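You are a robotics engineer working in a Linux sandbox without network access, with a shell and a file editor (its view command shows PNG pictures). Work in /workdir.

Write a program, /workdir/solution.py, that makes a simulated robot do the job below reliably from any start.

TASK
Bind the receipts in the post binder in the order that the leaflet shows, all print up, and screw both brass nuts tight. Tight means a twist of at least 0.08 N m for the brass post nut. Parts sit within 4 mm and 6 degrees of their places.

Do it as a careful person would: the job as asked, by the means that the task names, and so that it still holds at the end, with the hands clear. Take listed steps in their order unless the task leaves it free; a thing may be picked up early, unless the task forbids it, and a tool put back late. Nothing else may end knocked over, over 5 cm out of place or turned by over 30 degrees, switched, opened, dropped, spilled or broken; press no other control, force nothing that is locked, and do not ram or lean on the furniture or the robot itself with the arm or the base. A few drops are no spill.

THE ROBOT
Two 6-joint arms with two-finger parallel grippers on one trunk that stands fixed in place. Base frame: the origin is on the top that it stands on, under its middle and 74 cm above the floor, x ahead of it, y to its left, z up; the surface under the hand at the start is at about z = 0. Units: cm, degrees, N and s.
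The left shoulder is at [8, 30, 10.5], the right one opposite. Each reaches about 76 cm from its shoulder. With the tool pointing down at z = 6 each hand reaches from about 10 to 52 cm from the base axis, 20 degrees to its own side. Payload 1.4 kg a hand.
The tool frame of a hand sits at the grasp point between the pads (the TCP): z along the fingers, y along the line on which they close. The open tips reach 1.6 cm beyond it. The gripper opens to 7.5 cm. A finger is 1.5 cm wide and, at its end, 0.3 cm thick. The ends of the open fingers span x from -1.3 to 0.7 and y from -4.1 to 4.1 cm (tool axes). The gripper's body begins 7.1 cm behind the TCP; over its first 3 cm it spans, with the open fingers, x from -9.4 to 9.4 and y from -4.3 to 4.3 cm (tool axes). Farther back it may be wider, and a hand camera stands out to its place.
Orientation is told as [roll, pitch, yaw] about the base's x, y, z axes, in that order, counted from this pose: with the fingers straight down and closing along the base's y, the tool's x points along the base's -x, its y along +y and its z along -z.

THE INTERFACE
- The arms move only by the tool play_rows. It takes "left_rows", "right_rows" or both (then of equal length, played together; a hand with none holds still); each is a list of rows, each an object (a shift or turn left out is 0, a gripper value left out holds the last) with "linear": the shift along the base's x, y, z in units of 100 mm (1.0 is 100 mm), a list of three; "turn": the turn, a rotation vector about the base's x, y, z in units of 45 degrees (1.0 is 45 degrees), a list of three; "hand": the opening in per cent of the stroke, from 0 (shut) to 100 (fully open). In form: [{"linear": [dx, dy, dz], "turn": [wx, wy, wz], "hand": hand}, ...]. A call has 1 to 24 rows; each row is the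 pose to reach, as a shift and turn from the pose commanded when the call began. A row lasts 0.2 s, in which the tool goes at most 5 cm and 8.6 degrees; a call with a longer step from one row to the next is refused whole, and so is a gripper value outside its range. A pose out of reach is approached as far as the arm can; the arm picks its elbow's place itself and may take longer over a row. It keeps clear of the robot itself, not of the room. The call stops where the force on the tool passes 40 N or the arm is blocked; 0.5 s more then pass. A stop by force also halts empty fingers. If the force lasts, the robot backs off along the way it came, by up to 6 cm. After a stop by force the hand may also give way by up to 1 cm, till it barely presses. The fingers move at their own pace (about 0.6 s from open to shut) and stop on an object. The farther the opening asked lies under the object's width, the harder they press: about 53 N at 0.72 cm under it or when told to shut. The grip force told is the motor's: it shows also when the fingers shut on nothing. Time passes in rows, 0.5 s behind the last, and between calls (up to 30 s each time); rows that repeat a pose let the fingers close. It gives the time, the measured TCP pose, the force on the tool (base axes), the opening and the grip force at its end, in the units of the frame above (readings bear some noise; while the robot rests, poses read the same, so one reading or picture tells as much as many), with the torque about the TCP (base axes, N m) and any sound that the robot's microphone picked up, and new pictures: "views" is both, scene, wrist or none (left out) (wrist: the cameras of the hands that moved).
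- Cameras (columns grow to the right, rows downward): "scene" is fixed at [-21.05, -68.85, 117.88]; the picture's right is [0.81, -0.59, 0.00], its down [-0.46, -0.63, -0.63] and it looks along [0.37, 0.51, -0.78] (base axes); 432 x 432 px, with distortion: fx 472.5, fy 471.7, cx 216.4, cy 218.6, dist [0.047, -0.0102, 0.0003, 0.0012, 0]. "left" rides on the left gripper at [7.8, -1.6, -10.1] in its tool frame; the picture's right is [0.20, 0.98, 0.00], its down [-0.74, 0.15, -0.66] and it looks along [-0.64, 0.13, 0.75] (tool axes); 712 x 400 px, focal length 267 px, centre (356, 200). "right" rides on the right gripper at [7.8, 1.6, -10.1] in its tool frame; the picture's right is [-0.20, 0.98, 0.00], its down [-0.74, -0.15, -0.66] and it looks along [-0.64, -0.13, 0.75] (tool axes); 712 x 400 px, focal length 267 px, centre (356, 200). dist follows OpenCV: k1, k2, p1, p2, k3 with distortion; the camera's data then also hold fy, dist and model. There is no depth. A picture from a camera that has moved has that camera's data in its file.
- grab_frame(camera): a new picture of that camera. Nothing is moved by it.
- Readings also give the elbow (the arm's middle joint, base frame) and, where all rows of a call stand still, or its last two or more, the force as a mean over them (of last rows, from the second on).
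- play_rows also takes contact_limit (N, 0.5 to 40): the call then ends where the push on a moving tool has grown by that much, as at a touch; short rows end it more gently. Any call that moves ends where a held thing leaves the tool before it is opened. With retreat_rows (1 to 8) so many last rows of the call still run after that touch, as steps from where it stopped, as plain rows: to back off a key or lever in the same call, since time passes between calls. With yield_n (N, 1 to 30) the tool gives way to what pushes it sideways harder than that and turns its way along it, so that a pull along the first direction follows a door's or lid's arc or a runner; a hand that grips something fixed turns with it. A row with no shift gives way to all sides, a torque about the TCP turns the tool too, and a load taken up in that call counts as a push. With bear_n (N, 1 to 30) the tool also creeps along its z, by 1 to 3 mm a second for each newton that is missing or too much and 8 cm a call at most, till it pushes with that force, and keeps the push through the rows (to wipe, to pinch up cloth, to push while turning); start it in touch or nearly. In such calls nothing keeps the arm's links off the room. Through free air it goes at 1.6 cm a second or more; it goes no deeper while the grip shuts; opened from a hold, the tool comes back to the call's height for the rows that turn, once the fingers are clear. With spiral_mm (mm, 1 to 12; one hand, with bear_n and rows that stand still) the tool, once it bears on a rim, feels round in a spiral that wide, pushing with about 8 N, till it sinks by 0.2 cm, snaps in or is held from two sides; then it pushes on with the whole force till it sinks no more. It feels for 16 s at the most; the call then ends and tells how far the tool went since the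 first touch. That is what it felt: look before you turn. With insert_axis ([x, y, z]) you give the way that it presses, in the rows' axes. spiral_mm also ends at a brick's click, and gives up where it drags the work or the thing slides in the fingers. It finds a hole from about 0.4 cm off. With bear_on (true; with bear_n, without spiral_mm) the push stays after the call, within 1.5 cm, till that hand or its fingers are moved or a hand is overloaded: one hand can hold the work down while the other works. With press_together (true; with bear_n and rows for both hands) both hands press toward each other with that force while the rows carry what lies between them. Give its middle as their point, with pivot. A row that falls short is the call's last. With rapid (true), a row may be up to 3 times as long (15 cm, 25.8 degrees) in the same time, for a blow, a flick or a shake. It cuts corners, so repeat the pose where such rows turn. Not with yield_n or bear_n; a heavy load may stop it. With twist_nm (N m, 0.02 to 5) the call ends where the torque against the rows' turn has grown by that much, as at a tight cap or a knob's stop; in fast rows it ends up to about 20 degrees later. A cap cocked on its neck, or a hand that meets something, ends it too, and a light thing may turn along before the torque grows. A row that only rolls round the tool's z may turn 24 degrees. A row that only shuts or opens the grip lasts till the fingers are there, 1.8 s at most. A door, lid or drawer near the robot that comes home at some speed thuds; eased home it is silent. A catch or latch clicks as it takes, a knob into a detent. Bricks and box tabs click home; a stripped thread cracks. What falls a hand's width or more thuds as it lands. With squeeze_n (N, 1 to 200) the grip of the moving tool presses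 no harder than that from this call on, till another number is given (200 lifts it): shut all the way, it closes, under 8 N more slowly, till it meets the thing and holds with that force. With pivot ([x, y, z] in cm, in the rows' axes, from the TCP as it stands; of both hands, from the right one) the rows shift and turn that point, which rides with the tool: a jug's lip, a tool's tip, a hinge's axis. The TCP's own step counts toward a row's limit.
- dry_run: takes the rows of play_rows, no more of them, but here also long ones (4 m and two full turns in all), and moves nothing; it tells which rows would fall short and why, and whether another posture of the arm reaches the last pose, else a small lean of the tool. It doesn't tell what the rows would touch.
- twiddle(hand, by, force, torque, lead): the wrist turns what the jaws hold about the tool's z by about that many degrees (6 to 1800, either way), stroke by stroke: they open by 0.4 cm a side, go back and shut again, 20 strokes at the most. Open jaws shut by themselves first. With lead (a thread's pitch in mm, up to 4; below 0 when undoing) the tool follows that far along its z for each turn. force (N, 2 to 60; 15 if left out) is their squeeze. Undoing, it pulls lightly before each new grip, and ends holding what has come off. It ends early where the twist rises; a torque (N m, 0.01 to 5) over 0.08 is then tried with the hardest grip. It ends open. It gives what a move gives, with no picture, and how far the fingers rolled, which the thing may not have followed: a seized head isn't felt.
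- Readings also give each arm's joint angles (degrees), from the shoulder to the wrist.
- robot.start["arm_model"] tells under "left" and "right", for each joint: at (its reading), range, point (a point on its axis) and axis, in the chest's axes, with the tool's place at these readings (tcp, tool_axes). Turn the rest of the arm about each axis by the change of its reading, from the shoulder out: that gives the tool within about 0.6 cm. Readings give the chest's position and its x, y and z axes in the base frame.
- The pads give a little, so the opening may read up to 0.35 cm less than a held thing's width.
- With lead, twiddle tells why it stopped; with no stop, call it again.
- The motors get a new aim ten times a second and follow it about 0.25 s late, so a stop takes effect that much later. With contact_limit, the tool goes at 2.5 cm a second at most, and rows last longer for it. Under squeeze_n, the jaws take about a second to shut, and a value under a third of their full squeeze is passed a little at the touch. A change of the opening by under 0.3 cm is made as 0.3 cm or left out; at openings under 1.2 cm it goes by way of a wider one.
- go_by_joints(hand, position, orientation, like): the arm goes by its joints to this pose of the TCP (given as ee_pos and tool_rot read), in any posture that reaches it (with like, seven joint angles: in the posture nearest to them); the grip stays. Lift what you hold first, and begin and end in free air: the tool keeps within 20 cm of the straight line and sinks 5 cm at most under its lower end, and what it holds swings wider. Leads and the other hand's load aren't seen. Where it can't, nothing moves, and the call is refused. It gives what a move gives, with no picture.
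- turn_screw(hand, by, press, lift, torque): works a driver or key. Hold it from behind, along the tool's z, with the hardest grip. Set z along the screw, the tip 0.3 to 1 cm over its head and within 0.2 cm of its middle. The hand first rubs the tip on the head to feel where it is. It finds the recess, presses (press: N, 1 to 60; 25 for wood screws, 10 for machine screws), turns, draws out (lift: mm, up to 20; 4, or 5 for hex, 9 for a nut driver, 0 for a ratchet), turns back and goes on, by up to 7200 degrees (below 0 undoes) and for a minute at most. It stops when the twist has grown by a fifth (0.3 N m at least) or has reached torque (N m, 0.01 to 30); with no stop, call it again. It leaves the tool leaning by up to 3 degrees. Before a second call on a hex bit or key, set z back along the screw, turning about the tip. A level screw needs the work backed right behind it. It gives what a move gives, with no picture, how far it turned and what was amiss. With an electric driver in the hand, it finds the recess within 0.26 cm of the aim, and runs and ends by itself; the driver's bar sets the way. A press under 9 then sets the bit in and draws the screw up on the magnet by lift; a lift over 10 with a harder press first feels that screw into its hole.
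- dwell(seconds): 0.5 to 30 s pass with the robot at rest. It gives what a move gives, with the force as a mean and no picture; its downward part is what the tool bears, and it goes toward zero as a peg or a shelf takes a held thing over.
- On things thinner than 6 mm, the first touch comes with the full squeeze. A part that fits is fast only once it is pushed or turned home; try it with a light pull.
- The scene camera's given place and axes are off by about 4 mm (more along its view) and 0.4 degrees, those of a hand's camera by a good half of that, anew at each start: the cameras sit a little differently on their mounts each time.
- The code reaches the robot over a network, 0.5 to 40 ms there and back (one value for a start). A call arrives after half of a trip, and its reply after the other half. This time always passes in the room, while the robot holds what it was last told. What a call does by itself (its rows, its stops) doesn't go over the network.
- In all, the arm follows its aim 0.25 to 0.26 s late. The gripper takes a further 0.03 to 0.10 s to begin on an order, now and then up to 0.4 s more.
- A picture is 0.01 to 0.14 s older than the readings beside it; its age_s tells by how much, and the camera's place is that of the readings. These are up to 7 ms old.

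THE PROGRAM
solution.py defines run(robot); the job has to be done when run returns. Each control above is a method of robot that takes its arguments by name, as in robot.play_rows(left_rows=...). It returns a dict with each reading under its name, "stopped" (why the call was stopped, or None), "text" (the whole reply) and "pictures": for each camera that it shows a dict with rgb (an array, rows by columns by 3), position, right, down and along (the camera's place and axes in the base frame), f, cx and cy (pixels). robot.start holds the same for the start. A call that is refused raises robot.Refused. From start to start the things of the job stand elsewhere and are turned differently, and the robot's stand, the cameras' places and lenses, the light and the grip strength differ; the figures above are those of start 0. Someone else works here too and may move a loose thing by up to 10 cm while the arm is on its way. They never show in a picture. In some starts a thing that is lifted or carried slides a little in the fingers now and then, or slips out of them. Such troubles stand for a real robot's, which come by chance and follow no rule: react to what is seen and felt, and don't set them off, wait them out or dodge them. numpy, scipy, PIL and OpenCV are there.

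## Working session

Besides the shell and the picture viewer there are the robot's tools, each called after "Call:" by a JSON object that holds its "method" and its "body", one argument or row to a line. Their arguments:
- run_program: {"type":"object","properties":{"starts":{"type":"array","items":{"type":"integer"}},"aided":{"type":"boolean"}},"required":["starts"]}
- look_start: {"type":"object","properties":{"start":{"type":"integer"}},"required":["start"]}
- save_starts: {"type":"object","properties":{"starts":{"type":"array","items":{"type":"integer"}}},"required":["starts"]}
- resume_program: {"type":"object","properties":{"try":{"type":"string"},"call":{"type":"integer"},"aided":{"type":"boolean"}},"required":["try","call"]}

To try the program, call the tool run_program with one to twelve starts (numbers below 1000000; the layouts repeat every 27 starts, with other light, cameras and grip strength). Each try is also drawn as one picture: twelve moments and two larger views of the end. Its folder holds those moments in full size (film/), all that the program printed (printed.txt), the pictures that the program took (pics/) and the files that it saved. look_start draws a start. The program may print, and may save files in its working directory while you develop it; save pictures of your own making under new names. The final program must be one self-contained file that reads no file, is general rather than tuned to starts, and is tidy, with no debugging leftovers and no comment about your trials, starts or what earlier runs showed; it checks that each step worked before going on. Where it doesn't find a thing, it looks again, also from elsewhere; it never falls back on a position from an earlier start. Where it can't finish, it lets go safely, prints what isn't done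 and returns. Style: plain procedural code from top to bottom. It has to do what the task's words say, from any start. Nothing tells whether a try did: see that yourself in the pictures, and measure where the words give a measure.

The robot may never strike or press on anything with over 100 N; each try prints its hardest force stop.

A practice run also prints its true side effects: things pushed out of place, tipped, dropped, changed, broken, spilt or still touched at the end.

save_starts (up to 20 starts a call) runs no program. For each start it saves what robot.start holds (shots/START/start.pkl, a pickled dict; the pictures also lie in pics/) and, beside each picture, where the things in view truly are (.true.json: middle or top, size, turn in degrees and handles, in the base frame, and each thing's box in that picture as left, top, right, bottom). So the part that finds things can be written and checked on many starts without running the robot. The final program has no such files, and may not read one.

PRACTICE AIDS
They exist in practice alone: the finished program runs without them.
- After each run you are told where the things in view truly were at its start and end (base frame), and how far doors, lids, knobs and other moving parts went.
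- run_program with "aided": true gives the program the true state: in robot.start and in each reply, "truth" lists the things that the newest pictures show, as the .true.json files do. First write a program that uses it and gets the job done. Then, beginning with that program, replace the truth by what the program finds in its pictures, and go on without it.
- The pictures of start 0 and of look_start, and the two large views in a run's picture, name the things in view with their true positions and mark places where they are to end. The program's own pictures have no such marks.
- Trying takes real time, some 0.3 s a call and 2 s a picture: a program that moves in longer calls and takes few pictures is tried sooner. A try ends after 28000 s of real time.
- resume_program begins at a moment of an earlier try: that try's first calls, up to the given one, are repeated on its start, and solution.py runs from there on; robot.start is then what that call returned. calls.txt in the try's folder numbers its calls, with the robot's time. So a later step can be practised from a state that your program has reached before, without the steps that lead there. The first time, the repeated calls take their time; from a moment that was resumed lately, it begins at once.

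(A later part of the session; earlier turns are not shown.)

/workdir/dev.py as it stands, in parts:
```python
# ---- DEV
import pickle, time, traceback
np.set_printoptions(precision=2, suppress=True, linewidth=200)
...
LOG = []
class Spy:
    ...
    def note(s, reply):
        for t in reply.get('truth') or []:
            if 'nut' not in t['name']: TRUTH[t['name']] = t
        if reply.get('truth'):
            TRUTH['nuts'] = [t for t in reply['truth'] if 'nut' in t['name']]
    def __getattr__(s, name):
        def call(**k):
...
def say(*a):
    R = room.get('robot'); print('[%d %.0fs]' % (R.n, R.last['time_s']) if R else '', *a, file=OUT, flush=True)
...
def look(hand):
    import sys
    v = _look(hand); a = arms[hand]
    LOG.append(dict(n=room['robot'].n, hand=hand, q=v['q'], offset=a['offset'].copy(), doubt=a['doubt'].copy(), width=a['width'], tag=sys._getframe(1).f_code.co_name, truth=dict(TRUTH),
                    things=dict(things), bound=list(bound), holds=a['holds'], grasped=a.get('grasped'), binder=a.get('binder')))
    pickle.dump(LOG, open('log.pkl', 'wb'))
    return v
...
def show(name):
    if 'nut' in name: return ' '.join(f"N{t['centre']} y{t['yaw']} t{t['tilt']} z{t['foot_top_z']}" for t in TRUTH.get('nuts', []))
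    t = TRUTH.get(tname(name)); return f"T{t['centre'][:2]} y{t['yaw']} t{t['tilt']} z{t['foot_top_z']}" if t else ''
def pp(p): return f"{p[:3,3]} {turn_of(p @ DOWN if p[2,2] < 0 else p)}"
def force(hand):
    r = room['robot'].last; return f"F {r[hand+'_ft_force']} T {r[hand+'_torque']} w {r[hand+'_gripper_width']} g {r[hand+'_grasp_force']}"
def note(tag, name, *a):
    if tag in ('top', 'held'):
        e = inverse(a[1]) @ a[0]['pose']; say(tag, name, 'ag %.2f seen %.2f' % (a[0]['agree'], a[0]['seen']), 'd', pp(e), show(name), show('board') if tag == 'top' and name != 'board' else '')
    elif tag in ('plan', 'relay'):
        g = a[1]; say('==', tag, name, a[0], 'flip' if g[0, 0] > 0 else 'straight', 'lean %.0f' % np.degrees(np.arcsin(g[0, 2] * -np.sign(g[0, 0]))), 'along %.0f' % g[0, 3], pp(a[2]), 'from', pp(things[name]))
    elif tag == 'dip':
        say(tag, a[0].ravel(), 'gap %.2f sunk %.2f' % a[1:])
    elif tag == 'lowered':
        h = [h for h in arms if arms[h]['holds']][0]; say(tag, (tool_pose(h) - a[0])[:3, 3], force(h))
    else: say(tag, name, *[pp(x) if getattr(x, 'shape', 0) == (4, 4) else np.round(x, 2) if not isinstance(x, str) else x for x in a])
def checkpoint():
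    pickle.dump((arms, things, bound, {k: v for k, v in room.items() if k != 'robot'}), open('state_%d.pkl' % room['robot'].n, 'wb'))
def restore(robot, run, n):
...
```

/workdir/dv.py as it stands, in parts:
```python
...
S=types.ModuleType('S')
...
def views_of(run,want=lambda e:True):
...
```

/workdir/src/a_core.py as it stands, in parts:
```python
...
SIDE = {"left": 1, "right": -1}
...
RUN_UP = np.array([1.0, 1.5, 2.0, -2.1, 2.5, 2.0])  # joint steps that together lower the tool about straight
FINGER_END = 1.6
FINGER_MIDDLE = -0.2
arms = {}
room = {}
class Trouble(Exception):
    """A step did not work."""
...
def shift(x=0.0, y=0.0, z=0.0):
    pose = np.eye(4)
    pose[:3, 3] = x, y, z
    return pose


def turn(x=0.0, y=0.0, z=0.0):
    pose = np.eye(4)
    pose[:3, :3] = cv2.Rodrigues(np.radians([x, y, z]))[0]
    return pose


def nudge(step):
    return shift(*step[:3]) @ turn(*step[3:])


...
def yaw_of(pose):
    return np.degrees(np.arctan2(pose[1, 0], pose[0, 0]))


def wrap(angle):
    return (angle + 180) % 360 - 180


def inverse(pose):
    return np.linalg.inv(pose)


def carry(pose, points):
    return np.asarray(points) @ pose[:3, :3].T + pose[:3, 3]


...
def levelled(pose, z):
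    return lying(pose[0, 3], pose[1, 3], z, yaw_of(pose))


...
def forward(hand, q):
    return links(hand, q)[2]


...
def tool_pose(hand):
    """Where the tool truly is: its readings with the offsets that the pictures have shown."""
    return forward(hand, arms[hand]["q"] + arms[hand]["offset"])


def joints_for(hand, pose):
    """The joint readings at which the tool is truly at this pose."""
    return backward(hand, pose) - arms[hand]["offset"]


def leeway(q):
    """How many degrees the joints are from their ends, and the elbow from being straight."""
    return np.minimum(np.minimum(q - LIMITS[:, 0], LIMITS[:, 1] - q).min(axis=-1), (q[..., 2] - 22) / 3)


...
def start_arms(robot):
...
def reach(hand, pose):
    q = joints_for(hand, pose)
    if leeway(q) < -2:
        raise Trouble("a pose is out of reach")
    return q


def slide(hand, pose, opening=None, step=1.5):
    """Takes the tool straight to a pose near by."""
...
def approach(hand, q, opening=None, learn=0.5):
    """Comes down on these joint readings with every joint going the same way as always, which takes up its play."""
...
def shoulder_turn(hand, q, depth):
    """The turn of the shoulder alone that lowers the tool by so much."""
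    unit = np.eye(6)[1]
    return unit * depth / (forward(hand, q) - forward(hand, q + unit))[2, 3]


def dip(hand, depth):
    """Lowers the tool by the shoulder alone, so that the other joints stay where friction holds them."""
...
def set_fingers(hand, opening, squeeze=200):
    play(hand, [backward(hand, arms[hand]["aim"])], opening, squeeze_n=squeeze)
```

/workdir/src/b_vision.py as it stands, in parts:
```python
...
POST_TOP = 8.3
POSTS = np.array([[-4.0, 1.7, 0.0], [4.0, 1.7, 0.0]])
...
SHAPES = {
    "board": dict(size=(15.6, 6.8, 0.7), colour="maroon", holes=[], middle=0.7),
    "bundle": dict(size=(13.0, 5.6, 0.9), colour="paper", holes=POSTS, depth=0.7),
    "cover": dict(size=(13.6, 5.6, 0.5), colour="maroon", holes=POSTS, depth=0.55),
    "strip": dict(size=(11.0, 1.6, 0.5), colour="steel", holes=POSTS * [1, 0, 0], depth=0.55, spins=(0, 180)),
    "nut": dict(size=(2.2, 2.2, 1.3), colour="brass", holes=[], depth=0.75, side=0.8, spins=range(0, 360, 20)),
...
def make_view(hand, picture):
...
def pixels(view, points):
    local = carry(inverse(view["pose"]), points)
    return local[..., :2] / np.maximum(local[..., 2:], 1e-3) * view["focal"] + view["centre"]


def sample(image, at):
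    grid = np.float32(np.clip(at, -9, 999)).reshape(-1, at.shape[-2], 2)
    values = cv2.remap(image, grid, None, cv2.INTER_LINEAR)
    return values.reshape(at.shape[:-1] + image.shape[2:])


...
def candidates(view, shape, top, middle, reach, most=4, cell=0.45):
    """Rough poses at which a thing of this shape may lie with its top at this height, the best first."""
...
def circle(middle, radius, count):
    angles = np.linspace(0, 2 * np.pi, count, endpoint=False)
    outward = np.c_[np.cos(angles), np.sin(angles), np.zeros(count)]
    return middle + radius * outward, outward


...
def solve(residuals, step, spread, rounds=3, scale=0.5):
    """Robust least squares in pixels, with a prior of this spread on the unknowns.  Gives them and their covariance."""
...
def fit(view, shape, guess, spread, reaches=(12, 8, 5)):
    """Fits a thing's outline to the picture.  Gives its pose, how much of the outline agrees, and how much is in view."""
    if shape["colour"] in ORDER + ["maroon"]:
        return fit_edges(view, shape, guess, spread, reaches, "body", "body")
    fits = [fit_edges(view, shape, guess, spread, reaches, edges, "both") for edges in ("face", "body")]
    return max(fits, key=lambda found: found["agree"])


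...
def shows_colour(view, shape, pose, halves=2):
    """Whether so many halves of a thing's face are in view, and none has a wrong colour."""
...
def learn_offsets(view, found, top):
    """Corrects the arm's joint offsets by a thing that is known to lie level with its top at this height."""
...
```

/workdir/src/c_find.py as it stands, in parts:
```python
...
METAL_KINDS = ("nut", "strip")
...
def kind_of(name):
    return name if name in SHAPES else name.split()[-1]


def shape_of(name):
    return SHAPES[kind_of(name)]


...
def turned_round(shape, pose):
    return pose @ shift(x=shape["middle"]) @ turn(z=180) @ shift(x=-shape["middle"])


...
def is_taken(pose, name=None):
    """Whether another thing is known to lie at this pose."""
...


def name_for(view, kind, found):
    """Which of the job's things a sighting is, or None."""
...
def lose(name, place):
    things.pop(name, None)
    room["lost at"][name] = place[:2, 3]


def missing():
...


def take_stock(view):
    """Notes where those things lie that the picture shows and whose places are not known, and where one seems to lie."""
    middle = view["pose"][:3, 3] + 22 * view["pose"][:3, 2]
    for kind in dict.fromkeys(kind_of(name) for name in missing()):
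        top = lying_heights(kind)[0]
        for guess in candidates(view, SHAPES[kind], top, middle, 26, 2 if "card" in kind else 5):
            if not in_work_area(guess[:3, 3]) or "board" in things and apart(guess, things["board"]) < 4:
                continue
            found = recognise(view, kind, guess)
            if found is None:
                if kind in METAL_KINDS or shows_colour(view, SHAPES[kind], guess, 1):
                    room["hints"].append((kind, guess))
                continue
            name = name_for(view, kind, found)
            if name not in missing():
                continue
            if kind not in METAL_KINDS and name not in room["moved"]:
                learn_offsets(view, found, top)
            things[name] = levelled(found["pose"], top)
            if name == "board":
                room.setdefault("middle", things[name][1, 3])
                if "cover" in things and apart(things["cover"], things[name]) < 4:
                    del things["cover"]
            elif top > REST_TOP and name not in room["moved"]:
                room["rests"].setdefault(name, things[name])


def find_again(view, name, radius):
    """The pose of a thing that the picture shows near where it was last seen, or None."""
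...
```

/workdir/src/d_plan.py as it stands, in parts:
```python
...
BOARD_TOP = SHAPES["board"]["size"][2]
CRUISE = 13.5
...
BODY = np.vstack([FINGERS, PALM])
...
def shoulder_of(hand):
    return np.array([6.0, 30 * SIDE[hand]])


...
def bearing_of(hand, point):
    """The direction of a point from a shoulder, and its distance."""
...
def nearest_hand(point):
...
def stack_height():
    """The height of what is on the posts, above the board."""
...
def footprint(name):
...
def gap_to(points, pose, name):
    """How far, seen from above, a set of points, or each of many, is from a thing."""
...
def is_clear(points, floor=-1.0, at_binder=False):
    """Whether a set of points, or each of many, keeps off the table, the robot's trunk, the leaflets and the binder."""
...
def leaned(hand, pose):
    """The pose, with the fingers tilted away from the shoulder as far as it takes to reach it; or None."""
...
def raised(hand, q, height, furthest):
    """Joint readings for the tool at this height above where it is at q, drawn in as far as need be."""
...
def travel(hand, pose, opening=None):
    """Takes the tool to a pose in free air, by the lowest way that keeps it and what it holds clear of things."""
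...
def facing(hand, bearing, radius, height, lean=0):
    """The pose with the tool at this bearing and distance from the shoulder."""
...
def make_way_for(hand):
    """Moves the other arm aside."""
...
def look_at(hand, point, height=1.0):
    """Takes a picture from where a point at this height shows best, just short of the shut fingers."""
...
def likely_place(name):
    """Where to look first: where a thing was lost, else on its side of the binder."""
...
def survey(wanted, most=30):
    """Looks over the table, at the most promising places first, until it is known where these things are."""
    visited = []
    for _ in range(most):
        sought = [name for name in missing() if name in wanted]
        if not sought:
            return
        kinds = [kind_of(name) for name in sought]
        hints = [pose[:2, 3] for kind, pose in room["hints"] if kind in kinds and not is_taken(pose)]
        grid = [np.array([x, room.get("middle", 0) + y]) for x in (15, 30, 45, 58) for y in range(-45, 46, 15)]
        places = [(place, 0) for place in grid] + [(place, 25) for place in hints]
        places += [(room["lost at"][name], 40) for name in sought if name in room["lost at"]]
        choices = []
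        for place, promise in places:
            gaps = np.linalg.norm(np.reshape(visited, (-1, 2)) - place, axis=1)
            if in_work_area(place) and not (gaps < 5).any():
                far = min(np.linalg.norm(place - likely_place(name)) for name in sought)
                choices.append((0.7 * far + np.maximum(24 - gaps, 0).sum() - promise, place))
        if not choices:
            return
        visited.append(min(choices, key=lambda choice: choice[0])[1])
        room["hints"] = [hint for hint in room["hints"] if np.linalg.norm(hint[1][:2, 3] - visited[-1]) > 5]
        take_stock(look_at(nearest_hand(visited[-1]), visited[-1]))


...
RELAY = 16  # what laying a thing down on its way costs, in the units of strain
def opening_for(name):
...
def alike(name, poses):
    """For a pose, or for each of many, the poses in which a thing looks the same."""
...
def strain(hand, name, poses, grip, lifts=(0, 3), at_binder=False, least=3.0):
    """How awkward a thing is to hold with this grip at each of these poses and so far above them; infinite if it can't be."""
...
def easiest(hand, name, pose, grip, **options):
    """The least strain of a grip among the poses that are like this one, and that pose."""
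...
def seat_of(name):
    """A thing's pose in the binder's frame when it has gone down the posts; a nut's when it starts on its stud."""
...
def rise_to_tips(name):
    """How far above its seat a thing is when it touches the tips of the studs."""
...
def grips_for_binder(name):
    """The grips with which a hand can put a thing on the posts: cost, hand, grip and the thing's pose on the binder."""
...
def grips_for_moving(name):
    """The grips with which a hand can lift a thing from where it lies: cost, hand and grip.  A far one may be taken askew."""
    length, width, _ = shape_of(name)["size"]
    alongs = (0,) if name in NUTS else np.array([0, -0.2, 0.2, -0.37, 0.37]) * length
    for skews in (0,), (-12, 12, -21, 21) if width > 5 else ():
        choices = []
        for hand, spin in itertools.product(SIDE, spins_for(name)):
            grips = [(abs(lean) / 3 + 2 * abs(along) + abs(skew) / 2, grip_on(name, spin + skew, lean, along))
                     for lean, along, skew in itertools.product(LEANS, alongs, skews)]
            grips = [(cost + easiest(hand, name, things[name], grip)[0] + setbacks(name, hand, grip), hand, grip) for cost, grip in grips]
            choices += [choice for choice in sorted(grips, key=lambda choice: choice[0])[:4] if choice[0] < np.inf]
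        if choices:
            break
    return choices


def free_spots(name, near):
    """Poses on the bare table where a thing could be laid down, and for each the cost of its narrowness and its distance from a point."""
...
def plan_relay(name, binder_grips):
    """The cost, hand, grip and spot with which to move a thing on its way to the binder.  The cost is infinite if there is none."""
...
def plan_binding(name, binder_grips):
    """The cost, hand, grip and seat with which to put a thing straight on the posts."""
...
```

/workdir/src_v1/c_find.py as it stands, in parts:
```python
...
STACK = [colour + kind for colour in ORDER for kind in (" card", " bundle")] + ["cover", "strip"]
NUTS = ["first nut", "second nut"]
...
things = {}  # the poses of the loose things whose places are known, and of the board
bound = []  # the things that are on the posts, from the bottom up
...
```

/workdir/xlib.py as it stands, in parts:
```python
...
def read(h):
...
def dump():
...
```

```bash
cd /workdir; sed -i 's/for skews in (0,), (-12, 12, -21, 21) if width > 5 else ():/for skews in (0,), (-12, 12) if width > 5 else ():/' src/d_plan.py
cat > src/e_task.py <<'E'


# ---------------------------------------------------------------- picking up and laying down

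def over(hand, tool, height):
    """The pose so far above this one, leaning if it has to."""
    pose = leaned(hand, shift(z=height) @ tool)
    if pose is None:
        raise Trouble("a pose is out of reach")
    return pose


def ahead_of(hand, pose):
    """The pose a little higher from which the approach to this one begins."""
    return forward(hand, reach(hand, pose) - RUN_UP * [0, 1, 0.5, 0, 0, 0] + arms[hand]["offset"])


def locate(hand, name):
    """Looks at a thing from well above, and notes its pose."""
    seen = find_again(look_at(hand, things[name][:3, 3]), name, 14)
    if seen is None:
        lose(name, things[name])
        raise Trouble("it is not where it was")
    things[name] = seen


def close_in(hand, name, grip):
    """Goes over a thing and looks until its pose is known from near by.  Gives the tool's pose on it."""
    moved = np.inf
    for _ in range(5):
        cost, pose = easiest(hand, name, things[name], grip, least=1)
        if cost == np.inf:
            raise Trouble("another grip is needed")
        if moved < 1.3:
            return pose @ grip
        above = over(hand, pose @ grip, 4.5)
        travel(hand, ahead_of(hand, above), opening_for(name))
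        approach(hand, reach(hand, above), learn=0.7)
        seen = find_again(look(hand), name, 8)
        note("close", name, seen, things[name])
        if seen is None:
            locate(hand, name)
            travel(hand, ahead_of(hand, above), opening_for(name))
        else:
            things[name] = seen
        moved = np.linalg.norm((things[name] - pose)[:3, 3])
    raise Trouble("its place is not clear")


def has_hold(hand, name):
    """Whether the fingers are as far apart as they are on this thing."""
    width = shape_of(name)["size"][1]
    return width - 0.5 < arms[hand]["width"] < width * 1.15 + 0.1


def pick(hand, name, grip):
    """Takes a thing with this grip and lifts it a little."""
    arm = arms[hand]
    room["trying"] = (name, hand, grip)
    tool = close_in(hand, name, grip)
    pose = tool @ inverse(grip)
    on_table = shape_of(name)["depth"] > pose[2, 3] - 0.3
    for _ in range(3):
        approach(hand, reach(hand, tool), learn=0 if on_table else 0.4)
        if abs((tool_pose(hand) - tool)[2, 3]) < (0.5 if on_table else 0.17):
            break
    set_fingers(hand, 0)
    note("gripped", name, tool, hand)
    if not has_hold(hand, name):
        raise Trouble("the fingers missed it")
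    arm["holds"], arm["grasped"] = name, inverse(tool_pose(hand)) @ pose
    room["moved"].add(name)
    lose(name, pose)
    slide(hand, over(hand, tool, 4.5))
    see_held(hand)


def see_held(hand):
    """Measures how the held thing sits in the fingers, where it may have slid.  False if the picture does not tell."""
    arm = arms[hand]
    name = arm["holds"]
    if not has_hold(hand, name):
        raise Trouble("it slipped out of the fingers")
    view, expected, fits = look(hand), tool_pose(hand) @ arm["grasped"], []
    spread = [0.3, 0.3, 0.3, 2, 2, 0.1] if name in NUTS else [1, 0.3, 0.5, 2, 4, 3]
    for slid in (0, -0.3, 0.3) if name in NUTS else (0, -0.9, 0.9, -1.8, 1.8):
        fits.append(fit(view, shape_of(name), expected @ shift(x=slid), spread))
        if fits[-1]["agree"] > 0.9:
            break
    found = max(fits, key=lambda one: one["agree"])
    note("held", name, found, expected)
    if found["agree"] > 0.6:
        arm["grasped"] = inverse(tool_pose(hand)) @ found["pose"]
    return found["agree"] > 0.6


def fingertip_depth(hand):
    """How far the fingertips reach below the bottom of what they hold, if they do."""
    arm = arms[hand]
    tips = carry(inverse(arm["grasped"]), [(-0.95, 0, FINGER_END), (0.55, 0, FINGER_END)])
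    return max(-tips[:, 2].min() - shape_of(arm["holds"])["size"][2], 0)


def lay_down(hand, spot):
    """Lays what the hand holds on the table at this pose."""
    arm = arms[hand]
    name, tool = arm["holds"], shift(z=fingertip_depth(hand)) @ spot @ inverse(arm["grasped"])
    above = over(hand, tool, 4.5)
    travel(hand, above)
    if not has_hold(hand, name):
        raise Trouble("it slipped out of the fingers")
    approach(hand, reach(hand, tool), learn=0)
    set_fingers(hand, opening_for(name))
    arm["holds"], things[name] = None, spot
    slide(hand, above)


def relay(name, binder_grips, plan):
    """Moves a thing to a spot from which it is easier to take.  If the spot is narrow, its neighbours are looked at first."""
    _, hand, grip, spot = plan
    points = carry(spot, footprint(name))
    neighbours = [other for other in things if other not in (name, "board") and gap_to(points, things[other], other) < 4]
    if neighbours:
        view = look_at(hand, spot[:3, 3])
        for other in neighbours:
            seen = find_again(view, other, 3)
            things[other] = things[other] if seen is None else seen
        _, hand, grip, spot = min(plan_relay(name, binder_grips), (1e3, hand, grip, spot), key=lambda choice: choice[0])
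    note("relay", name, hand, grip, spot)
    make_way_for(hand)
    pick(hand, name, grip)
    lay_down(hand, spot)


def draw_in(name):
    """Draws a thing that lies too far off for any grip nearer, with the shut fingers behind it."""
    hand = nearest_hand(things[name][:3, 3])
    locate(hand, name)
    pose, (length, width, _) = things[name], shape_of(name)["size"]
    away = np.sign(pose[:2, 1] @ (pose[:2, 3] - shoulder_of(hand)))
    way, hooks = shift(*pose[:3, 1] * away * -10), []
    for along, lean in itertools.product(np.linspace(-0.38, 0.38, 5) * length, range(0, 44, 2)):
        behind = carry(pose, [along, away * (width / 2 + 2.4), 0])
        hook = facing(hand, *bearing_of(hand, behind), 0.75 * np.sin(np.radians(lean)), lean) @ shift(-FINGER_MIDDLE, 0, -FINGER_END)
        if leeway(joints_for(hand, shift(z=2) @ hook)) > 1 and is_clear(carry(hook, BODY * [1, 0.6, 1]), floor=-3):
            hooks.append((lean + 2 * abs(along), hook))
    if not hooks:
        raise Trouble("it is out of reach")
    hook = min(hooks, key=lambda choice: choice[0])[1]
    note("draw in", name, hook, way)
    travel(hand, over(hand, hook, 4), opening=0)
    lose(name, way @ pose)
    slide(hand, shift(z=-0.2) @ hook, step=0.8)
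    slide(hand, way @ shift(z=-0.2) @ hook, step=0.7)
    slide(hand, shift(*pose[:3, 1] * away * 2) @ way @ shift(z=4) @ hook)


# ---------------------------------------------------------------- the binder

HOVER = 0.6  # the gap between a thing and the studs before it is dipped onto them
STUD = [(0.85, 0.25), (0.1, 0.25), (0.0, 0.17)]  # a stud's radius at depths below its tip
CAPTURE = 0.055  # about how far off a hole may be and still go down its post
DRIFT = 0.07  # how far a dip takes the tool towards the shoulder


def see_top(view, guess, names):
    """The binder's pose, from the topmost sheet, if the picture shows it with these things on the posts; else None."""
    sheets = [name for name in names if kind_of(name) not in METAL_KINDS]
    top = sheets[-1] if sheets else "board"
    shape, height = dict(shape_of(top), holes=[]), sum(shape_of(name)["size"][2] for name in sheets)
    expected = levelled(guess, BOARD_TOP + height)
    for rough in [expected] + candidates(view, shape, expected[2, 3], expected[:3, 3], 13, 2):
        if abs(wrap(yaw_of(rough) - yaw_of(guess))) > 90:
            rough = turned_round(shape, rough)
        found = fit(view, shape, rough, [1, 1, 0.7, 2, 2, 5])
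        note("top", top, found, expected)
        if found["agree"] < 0.7 or found["seen"] < 0.4 or not shows_colour(view, shape, found["pose"], 1):
            continue
        if ("bundle" not in top or name_for(view, "bundle", found) in (top, None)) and learn_offsets(view, found, BOARD_TOP + height):
            return levelled(found["pose"], found["pose"][2, 3] - height)
    return None


def see_binder(view, guess, names):
    """The binder's exact pose, if the picture shows it with these things on the posts; else None."""
    binder = see_top(view, guess, names)
    bare = [number for number, name in enumerate(NUTS) if name not in names]
    if binder is not None and bare:
        binder = find_studs(view, binder, bare)
    if binder is not None and "strip" in names:
        expected = binder @ shift(0, 1.7, sum(shape_of(name)["size"][2] for name in STACK))
        found = fit(view, dict(SHAPES["strip"], holes=[]), expected, [0.1, 0.1, 0.1, 1, 1, 1], (3,))
        note("top", "strip", found, expected)
        if found["agree"] < 0.4 or names[-1] in NUTS and see_nut(view, binder, names[-1]) is None:
            return None
    return binder


def see_nut(view, binder, name):
    """The pose of a nut on its post, or None if the picture shows none there."""
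    post = binder @ shift(*POSTS[NUTS.index(name)])
    heights = np.linspace(stack_height() + 1.3, seat_of(name)[2, 3] + 0.4, 4)
    fits = [fit(view, SHAPES["nut"], post @ shift(z=z), [0.15, 0.15, 0.3, 1, 1, 0.1], (4,)) for z in heights]
    found = max(fits, key=lambda one: one["agree"])
    note("top", name, found, post)
    return found["pose"] if found["agree"] > 0.6 else None


def find_stud(view, binder, post):
    """By how many pixels a stud's outline lies off its expected place, and how plainly it shows there."""
    rings = [circle(post + [0, 0, POST_TOP - BOARD_TOP - below], radius, 24)[0] for below, radius in STUD]
    at = pixels(view, carry(binder, np.vstack(rings)))
    across = circle(np.zeros(3), 1, 360)[1][:, :2]
    border = at[(across @ at.T).argmax(axis=1)]
    lengths = np.cumsum(np.linalg.norm(border - np.roll(border, 1, axis=0), axis=1))
    even = np.linspace(lengths[0], lengths[-1], 36, endpoint=False)
    border, across = (np.stack([np.interp(even, lengths, column) for column in values.T], axis=1) for values in (border, across))
    steps = np.arange(-6, 6.1, 0.25)
    shifts = np.array([(u, v) for u in steps for v in steps])
    inside, outside, beyond = (sample(view["rgb"], shifts[:, None] + border + k * across) for k in (-1.0, 1.0, 2.4))
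    contrast = np.tanh(np.linalg.norm(inside - outside, axis=2) / 70) - 0.6 * np.tanh(np.linalg.norm(outside - beyond, axis=2) / 70)
    score = contrast.mean(axis=1) * sample(view["clear"], border[None]).min()
    return shifts[score.argmax()], score.max()


def find_studs(view, binder, studs):
    """The binder's pose made exact by those of these studs that show, or None if none does."""
    shifts, scores = map(np.array, zip(*(find_stud(view, binder, post) for post in POSTS[studs])))
    plain = scores > 0.3
    middles = POSTS[studs][plain] + [0, 0, POST_TOP - BOARD_TOP - 0.4]
    if not plain.any():
        note("studs", "", np.ravel(shifts), scores)
        return None
    seen = (pixels(view, carry(binder, middles)) + shifts[plain]).ravel()
    step = solve(lambda trial: 2 * (pixels(view, carry(binder @ nudge(trial), middles)).ravel() - seen), np.zeros(6),
                 [0.2, 0.2, 0.1, 0.01, 0.01, 1.0 if len(middles) == 2 else 0.2], scale=5)[0]
    note("studs", "", np.ravel(shifts), scores, step[[0, 1, 2, 5]])
    return binder @ nudge(step)


def keep_station(hand, binder):
    """Notes the binder's pose together with the arm's corrections, which hold best round there."""
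    arm = arms[hand]
    arm["binder"] = things["board"] = binder
    arm["station"] = {key: arm[key] for key in ("offset", "doubt", "seen_at", "bias")}


def measure_binder(hand, tool, opening, names):
    """Measures the binder with the empty hand at this pose in the binder's frame.  False unless it bears just these things."""
    arm = arms[hand]
    binder = arm.get("binder")
    arm.update(arm.get("station", {}))
    for _ in range(4):
        if binder is None:
            view = look_at(hand, things["board"][:3, 3], BOARD_TOP + stack_height())
            arm["doubt"] = arm["doubt"] + np.eye(6) * 0.3 ** 2
            binder = see_top(view, things["board"], names)
        if binder is None:
            return False
        pose = over(hand, binder @ tool, 0)
        travel(hand, ahead_of(hand, pose), opening)
        approach(hand, reach(hand, pose))
        seen = see_binder(look(hand), binder, names)
        if seen is not None:
            keep_station(hand, seen)
            if np.linalg.norm((seen - binder)[:3, 3]) < 1.0:
                return True
        binder = seen
    return False


def thread(hand, seat):
    """Gets the held thing's holes over the studs, trying about until it sinks."""
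    arm = arms[hand]
    name = arm["holds"]
    arm.update(arm["station"])
    touching = arm["binder"] @ seat @ shift(z=rise_to_tips(name))
    holes = np.zeros((1, 3)) if name in NUTS else shape_of(name)["holes"]
    travel(hand, over(hand, touching @ inverse(arm["grasped"]), HOVER + 1.7))
    # The belief tells for each of the errors how likely it is that the thing has to be aimed that far off.
    steps = np.arange(-0.45, 0.46, 0.03)
    errors = np.array([(x, y) for x in steps for y in steps])
    expected = arm.setdefault("aim off", DRIFT * turn(z=bearing_of(hand, touching[:3, 3])[0])[:2, 0])

    def nearness(offset, spread):
        return np.exp(-((errors - offset) ** 2).sum(axis=1) / (2 * spread ** 2))

    belief = nearness(expected, 0.06) + 0.03 * nearness(expected, 0.18)
    for _ in range(14):
        if not see_held(hand):
            raise Trouble("it is not to be seen in the fingers")
        chances = np.array([belief @ nearness(error, CAPTURE) for error in errors])
        q = reach(hand, shift(*errors[chances.argmax()]) @ touching @ inverse(arm["grasped"]))
        for _ in range(4):
            approach(hand, q - shoulder_turn(hand, q, HOVER), learn=0.4)
            gap = (tool_pose(hand) @ arm["grasped"] - touching)[2, 3]
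            landing = forward(hand, arm["q"] + arm["offset"] + shoulder_turn(hand, arm["q"], gap)) @ arm["grasped"]
            offset = (carry(landing, holes) - carry(touching, holes))[:, :2].mean(axis=0)
            if gap > 0.2 and belief @ nearness(offset, CAPTURE) > 0.55 * chances.max():
                break
        dip(hand, gap + 1.0)
        sunk = (touching - tool_pose(hand) @ arm["grasped"])[2, 3]
        first = sunk
        if sunk > 0.5 and name not in NUTS:
            dip(hand, 1.2)
            sunk = (touching - tool_pose(hand) @ arm["grasped"])[2, 3]
        note("dip", name, offset, expected, gap, first, sunk, hand)
        if sunk > (0.3 if name in NUTS else min(1.45, rise_to_tips(name) - 0.45)):
            arm["aim off"] = 0.65 * expected + 0.35 * offset
            return
        belief = belief * (1 - 0.75 * nearness(offset, CAPTURE)) * (1 if sunk > 0.5 else 1 - 0.8 * nearness(offset, 0.12))
        dip(hand, -sunk - HOVER - 0.8)
    raise Trouble("the holes do not find the studs")


def lower(hand, seat):
    """Carries the held thing down the posts, lets go and rises again."""
    arm = arms[hand]
    name, depth = arm["holds"], fingertip_depth(hand)
    tool = arm["binder"] @ seat @ shift(z=depth + 0.2 if depth > 0 else -0.1) @ inverse(arm["grasped"])
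    behind = -carry(inverse(tool) @ arm["binder"], POSTS + [0, 0, POST_TOP - BOARD_TOP])[:, 2].min()
    if name not in NUTS:
        slide(hand, shift(z=max(behind - 6.5, 0)) @ tool, step=0.8)
    note("lowered", name, tool)
    set_fingers(hand, opening_for(name))
    arm["holds"] = None
    lose(name, arm["binder"])
    slide(hand, over(hand, tool, rise_to_tips(name) + HOVER + 0.8))


def viewpoint_for(name, grip, seat):
    return seat @ shift(z=rise_to_tips(name) + HOVER + 0.8) @ grip


def bind(name):
    """Takes a thing one step towards its place on the posts."""
    grips = grips_for_binder(name)
    if not grips:
        raise Trouble("the binder is out of reach")
    if name not in things and np.linalg.norm(likely_place(name) - things["board"][:2, 3]) < 6 and name in room["moved"]:
        _, hand, grip, seat = grips[0]
        make_way_for(hand)
        if measure_binder(hand, viewpoint_for(name, grip, seat), opening_for(name), bound + [name]):
            bound.append(name)
            return
    survey([name])
    if name not in things:
        raise Trouble("it is not to be found")
    cost, hand, grip, seat = plan_binding(name, grips)
    plan = plan_relay(name, grips) if cost > grips[0][0] + RELAY + 9 else (np.inf,)
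    if plan[0] < cost:
        relay(name, grips, plan)
    elif cost == np.inf:
        draw_in(name)
    else:
        note("plan", name, hand, grip, seat)
        make_way_for(hand)
        room["trying"] = (name, hand, grip)
        if not measure_binder(hand, viewpoint_for(name, grip, seat), opening_for(name), bound):
            raise Trouble("the binder is not to be seen")
        pick(hand, name, grip)
        thread(hand, seat)
        lower(hand, seat)
        binder = see_binder(look(hand), arms[hand]["binder"], bound + [name])
        if binder is not None:
            keep_station(hand, binder)
            bound.append(name)
    room.pop("trying", None)


def recover():
    """After trouble: lays down what a hand still holds, and lifts the hands clear."""
    room["failed"].append(room.pop("trying", (None,) * 3))
    for hand, arm in arms.items():
        name = arm["holds"]
        if name is not None and not has_hold(hand, name):
            lose(name, tool_pose(hand))
            arm["holds"] = name = None
        if name is None and arm["width"] > 0.5:
            set_fingers(hand, min(arm["width"] + 1.7, 7.5))
        at_posts = not is_clear(carry(tool_pose(hand), BODY) - [0, 0, 1], floor=-3)
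        slide(hand, over(hand, tool_pose(hand), max((12 if at_posts else 7) - tool_pose(hand)[2, 3], 0)))
        if name is not None:
            spots, narrowness = free_spots(name, np.array([25, 15 * SIDE[hand]]))
            spots = alike(name, spots)
            costs = strain(hand, name, spots, inverse(arm["grasped"]), least=4) + narrowness[:, None]
            if costs.size and costs.min() < np.inf:
                lay_down(hand, spots.reshape(-1, 4, 4)[costs.argmin()])


def prepare(robot):
    start_arms(robot)
    room.update({"moved": set(), "rests": {}, "no nut": [], "lost at": {}, "hints": [], "failed": []})
    for hand in SIDE:
        take_stock(make_view(hand, robot.start["pictures"][hand]))
    for hand in SIDE:
        slide(hand, leaned(hand, shift(z=3) @ tool_pose(hand)))
        travel(hand, forward(hand, raised(hand, arms[hand]["q"], CRUISE + 1, 19) + arms[hand]["offset"]))
E
python3 - <<'E'
p='/workdir/dev.py';s=open(p).read()
s=s.replace('''    elif tag == 'dip':
        say(tag, a[0].ravel(), 'gap %.2f sunk %.2f' % a[1:])
''','''    elif tag == 'dip':
        say(tag, a[0], 'exp', a[1], 'gap %.2f first %.2f sunk %.2f' % a[2:5], force(a[5]) if name in NUTS + ['strip'] else '')
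    elif tag == 'close':
        say(tag, name, None if a[0] is None else pp(inverse(a[1]) @ a[0]), show(name))
    elif tag == 'gripped':
        say(tag, (tool_pose(a[1]) - a[0])[:3, 3], force(a[1]))
''')
s=s.replace("        if reply.get('truth'):\n","        for t in reply.get('truth') or []:\n            key = (t['name'], len([k for k in FIRST if k[0] == t['name'] and np.linalg.norm(np.subtract(FIRST[k]['centre'], t['centre'])) > 1]) if 'nut' in t['name'] else 0)\n            if key not in FIRST and not room.get('moved'): FIRST[key] = t; json.dump(list(FIRST.values()), open('layout.json', 'w'))\n        if reply.get('truth'):\n")
s=s.replace("import pickle, time, traceback","import pickle, time, traceback, json\nFIRST = {}")
open(p,'w').write(s)
E
cat > r1.py <<'E'
def run(robot):
    t0 = time.time(); prepare(Spy(robot)); survey(['board']); say('board', len(LOG)); survey(missing(), 16); say('surveyed', len(LOG), missing(), '%.0f s' % (time.time() - t0), 'cpu %.0f' % time.process_time())
    troubles = 0
    for name in STACK + NUTS[:1]:
        for _ in range(7):
            checkpoint()
            try: bind(name)
            except Trouble as e:
                say('TROUBLE', name, e); troubles += 1
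                try: recover()
                except Trouble as e: say('TROUBLE in recover', e)
            if name in bound or troubles > 7: break
        if name not in bound: break
    checkpoint(); say('end %.0f s' % (time.time() - t0), 'cpu %.0f' % time.process_time(), len(bound))
E
./mk r1.py; python3 t8.py 0 11; cat > t18.py <<'E'
from lay import *
# survey detection on logged pictures
for run in sys.argv[1:]:
    S.room.update({'moved':set(),'rests':{},'no nut':[],'failed':[],'hints':[],'lost at':{}});S.room.pop('middle',None);found={}
    for k,v in enumerate(views_of(run,lambda e:e['tag'] in('survey','look_at') and not e['bound'])):
        S.things.clear();S.things.update(found);S.room['hints']=[];S.take_stock(v);new=[n for n in S.things if n not in found];found=dict(S.things)
        print(v['log']['n'],[(n,S.things[n][:2,3].round().tolist()) for n in new],'hints',[(h[0],h[1][:2,3].round().tolist()) for h in S.room['hints']])
        if k>5: break
E
python3 t18.py 017_start23 017_start11
```

```text
0 2 Ln0 Rn0>RF8 Ln8 Rn-10>Ln8 Ln0 NONE Ln8 Ln8 Ln0 Rn0>Ln8 Ln8 Rn16 Rn16 Rn0 | 3 6s
11 37 Ln0 LF0 Ln32>Ln0 Ln0 Ln0 Rn41!>LF0 Ln8 Ln-20 Ln0 Ln0 Ln37@-6>Ln0 Ln0 Ln0 Ln0 | 3 4s
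7 [('green card', [16.0, 11.0]), ('blue card', [19.0, -6.0]), ('yellow card', [17.0, 2.0])] hints [('bundle', [45.0, 27.0]), ('bundle', [40.0, 32.0]), ('strip', [29.0, 33.0]), ('strip', [31.0, 34.0]), ('strip', [31.0, -4.0]), ('strip', [33.0, 35.0]), ('strip', [30.0, -5.0]), ('nut', [33.0, 35.0]), ('nut', [24.0, 35.0]), ('nut', [30.0, 40.0]), ('nut', [18.0, 10.0]), ('nut', [25.0, 1.0])]
10 [('yellow bundle', [44.0, -40.0]), ('red bundle', [17.0, -20.0])] hints [('board', [31.0, -22.0]), ('bundle', [1.0, 2.0]), ('bundle', [8.0, -22.0]), ('red card', [14.0, -23.0]), ('cover', [32.0, -23.0]), ('strip', [31.0, 3.0]), ('strip', [30.0, 4.0]), ('strip', [5.0, 3.0]), ('strip', [29.0, 5.0]), ('strip', [5.0, 1.0]), ('nut', [23.0, -41.0]), ('nut', [43.0, -27.0]), ('nut', [31.0, -40.0]), ('nut', [14.0, -19.0]), ('nut', [28.0, -41.0])]
14 [] hints [('strip', [36.0, 26.0]), ('strip', [37.0, 25.0]), ('strip', [3.0, 20.0]), ('strip', [5.0, 20.0]), ('nut', [37.0, 26.0]), ('nut', [24.0, 2.0]), ('nut', [17.0, 11.0]), ('nut', [15.0, 10.0])]
16 [('orange card', [47.0, 2.0])] hints [('bundle', [34.0, 51.0]), ('orange card', [51.0, 2.0]), ('strip', [41.0, 35.0]), ('strip', [43.0, 11.0]), ('strip', [43.0, 13.0]), ('strip', [43.0, 35.0]), ('strip', [39.0, 34.0]), ('nut', [33.0, 34.0]), ('nut', [18.0, 10.0]), ('nut', [23.0, 33.0]), ('nut', [33.0, 43.0]), ('nut', [42.0, 36.0])]
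19 [('orange bundle', [27.0, -43.0]), ('first nut', [46.0, -53.0])] hints [('strip', [42.0, -13.0]), ('strip', [42.0, -11.0]), ('strip', [42.0, -15.0]), ('strip', [42.0, -9.0]), ('strip', [45.0, -37.0]), ('nut', [46.0, -6.0]), ('nut', [22.0, -42.0]), ('nut', [24.0, -41.0]), ('nut', [30.0, -41.0])]
21 [] hints [('board', [32.0, -22.0]), ('board', [31.0, -28.0]), ('bundle', [8.0, -20.0]), ('bundle', [21.0, -23.0]), ('bundle', [12.0, -24.0]), ('red card', [17.0, -23.0]), ('cover', [31.0, -21.0]), ('cover', [34.0, -26.0]), ('strip', [8.0, 3.0]), ('strip', [8.0, 1.0]), ('strip', [8.0, 5.0]), ('strip', [21.0, -6.0]), ('strip', [8.0, -1.0]), ('nut', [18.0, -18.0]), ('nut', [4.0, 4.0]), ('nut', [21.0, -18.0]), ('nut', [10.0, -19.0]), ('nut', [13.0, -18.0])]
23 [] hints [('bundle', [46.0, -36.0]), ('red card', [15.0, -23.0]), ('cover', [37.0, -17.0]), ('strip', [43.0, -13.0]), ('strip', [43.0, -11.0]), ('strip', [43.0, -14.0]), ('strip', [43.0, -9.0]), ('strip', [15.0, -4.0]), ('nut', [15.0, -19.0]), ('nut', [30.0, -41.0]), ('nut', [22.0, -41.0]), ('nut', [15.0, -22.0]), ('nut', [20.0, -18.0])]
7 [('red bundle', [19.0, 27.0]), ('green bundle', [44.0, 19.0]), ('strip', [46.0, 39.0])] hints [('board', [31.0, 37.0]), ('bundle', [1.0, -2.0]), ('bundle', [11.0, 27.0]), ('cover', [30.0, 37.0]), ('strip', [30.0, -4.0]), ('strip', [47.0, 41.0]), ('strip', [31.0, -3.0]), ('nut', [30.0, 18.0]), ('nut', [32.0, 17.0]), ('nut', [22.0, 14.0]), ('nut', [43.0, 16.0]), ('nut', [24.0, 28.0])]
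10 [] hints [('bundle', [25.0, 10.0]), ('bundle', [30.0, 6.0]), ('bundle', [2.0, 2.0]), ('bundle', [30.0, -39.0]), ('nut', [23.0, -42.0]), ('nut', [31.0, -24.0]), ('nut', [24.0, 8.0]), ('nut', [4.0, 3.0]), ('nut', [24.0, 5.0])]
14 [('orange bundle', [27.0, 16.0])] hints [('bundle', [29.0, 7.0]), ('bundle', [24.0, 11.0]), ('nut', [16.0, 26.0]), ('nut', [0.0, -9.0])]
16 [('board', [31.0, 39.0]), ('yellow bundle', [30.0, 7.0]), ('first nut', [44.0, -0.0])] hints [('board', [31.0, 31.0]), ('blue card', [17.0, 48.0]), ('bundle', [28.0, 15.0]), ('bundle', [36.0, 16.0]), ('bundle', [25.0, 11.0]), ('red card', [16.0, 26.0]), ('nut', [41.0, 14.0]), ('nut', [49.0, 44.0]), ('nut', [17.0, 29.0]), ('nut', [47.0, 37.0])]
19 [('orange card', [47.0, 66.0]), ('red card', [46.0, 57.0])] hints [('green card', [15.0, 65.0]), ('bundle', [61.0, 60.0]), ('nut', [16.0, 65.0]), ('nut', [51.0, 43.0]), ('nut', [43.0, 56.0]), ('nut', [46.0, 56.0]), ('nut', [45.0, 61.0])]
21 [] hints [('bundle', [43.0, 19.0]), ('bundle', [36.0, 15.0]), ('bundle', [27.0, 15.0]), ('bundle', [43.0, 13.0]), ('nut', [56.0, -8.0]), ('nut', [43.0, 15.0])]
23 [] hints [('blue card', [17.0, 48.0]), ('bundle', [28.0, 16.0]), ('bundle', [25.0, 12.0]), ('cover', [30.0, 31.0]), ('nut', [40.0, 14.0]), ('nut', [17.0, 29.0]), ('nut', [47.0, 39.0]), ('nut', [49.0, 43.0])]
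```

```bash
cd /workdir; python3 - <<'E'
p='src/c_find.py';s=open(p).read()
s=s.replace('''                if kind in METAL_KINDS or shows_colour(view, SHAPES[kind], guess, 1):''','''                if kind not in METAL_KINDS and shows_colour(view, SHAPES[kind], guess, 1):''')
open(p,'w').write(s)
p='src/d_plan.py';s=open(p).read()
s=s.replace('''if kind in kinds and not is_taken(pose)]''','''if kind in kinds
                 and all(gap_to(pose[None, :3, 3], place, name) > 0.5 for name, place in things.items())]''')
open(p,'w').write(s)
E
./mk r1.py
```

```text
(no output)
```

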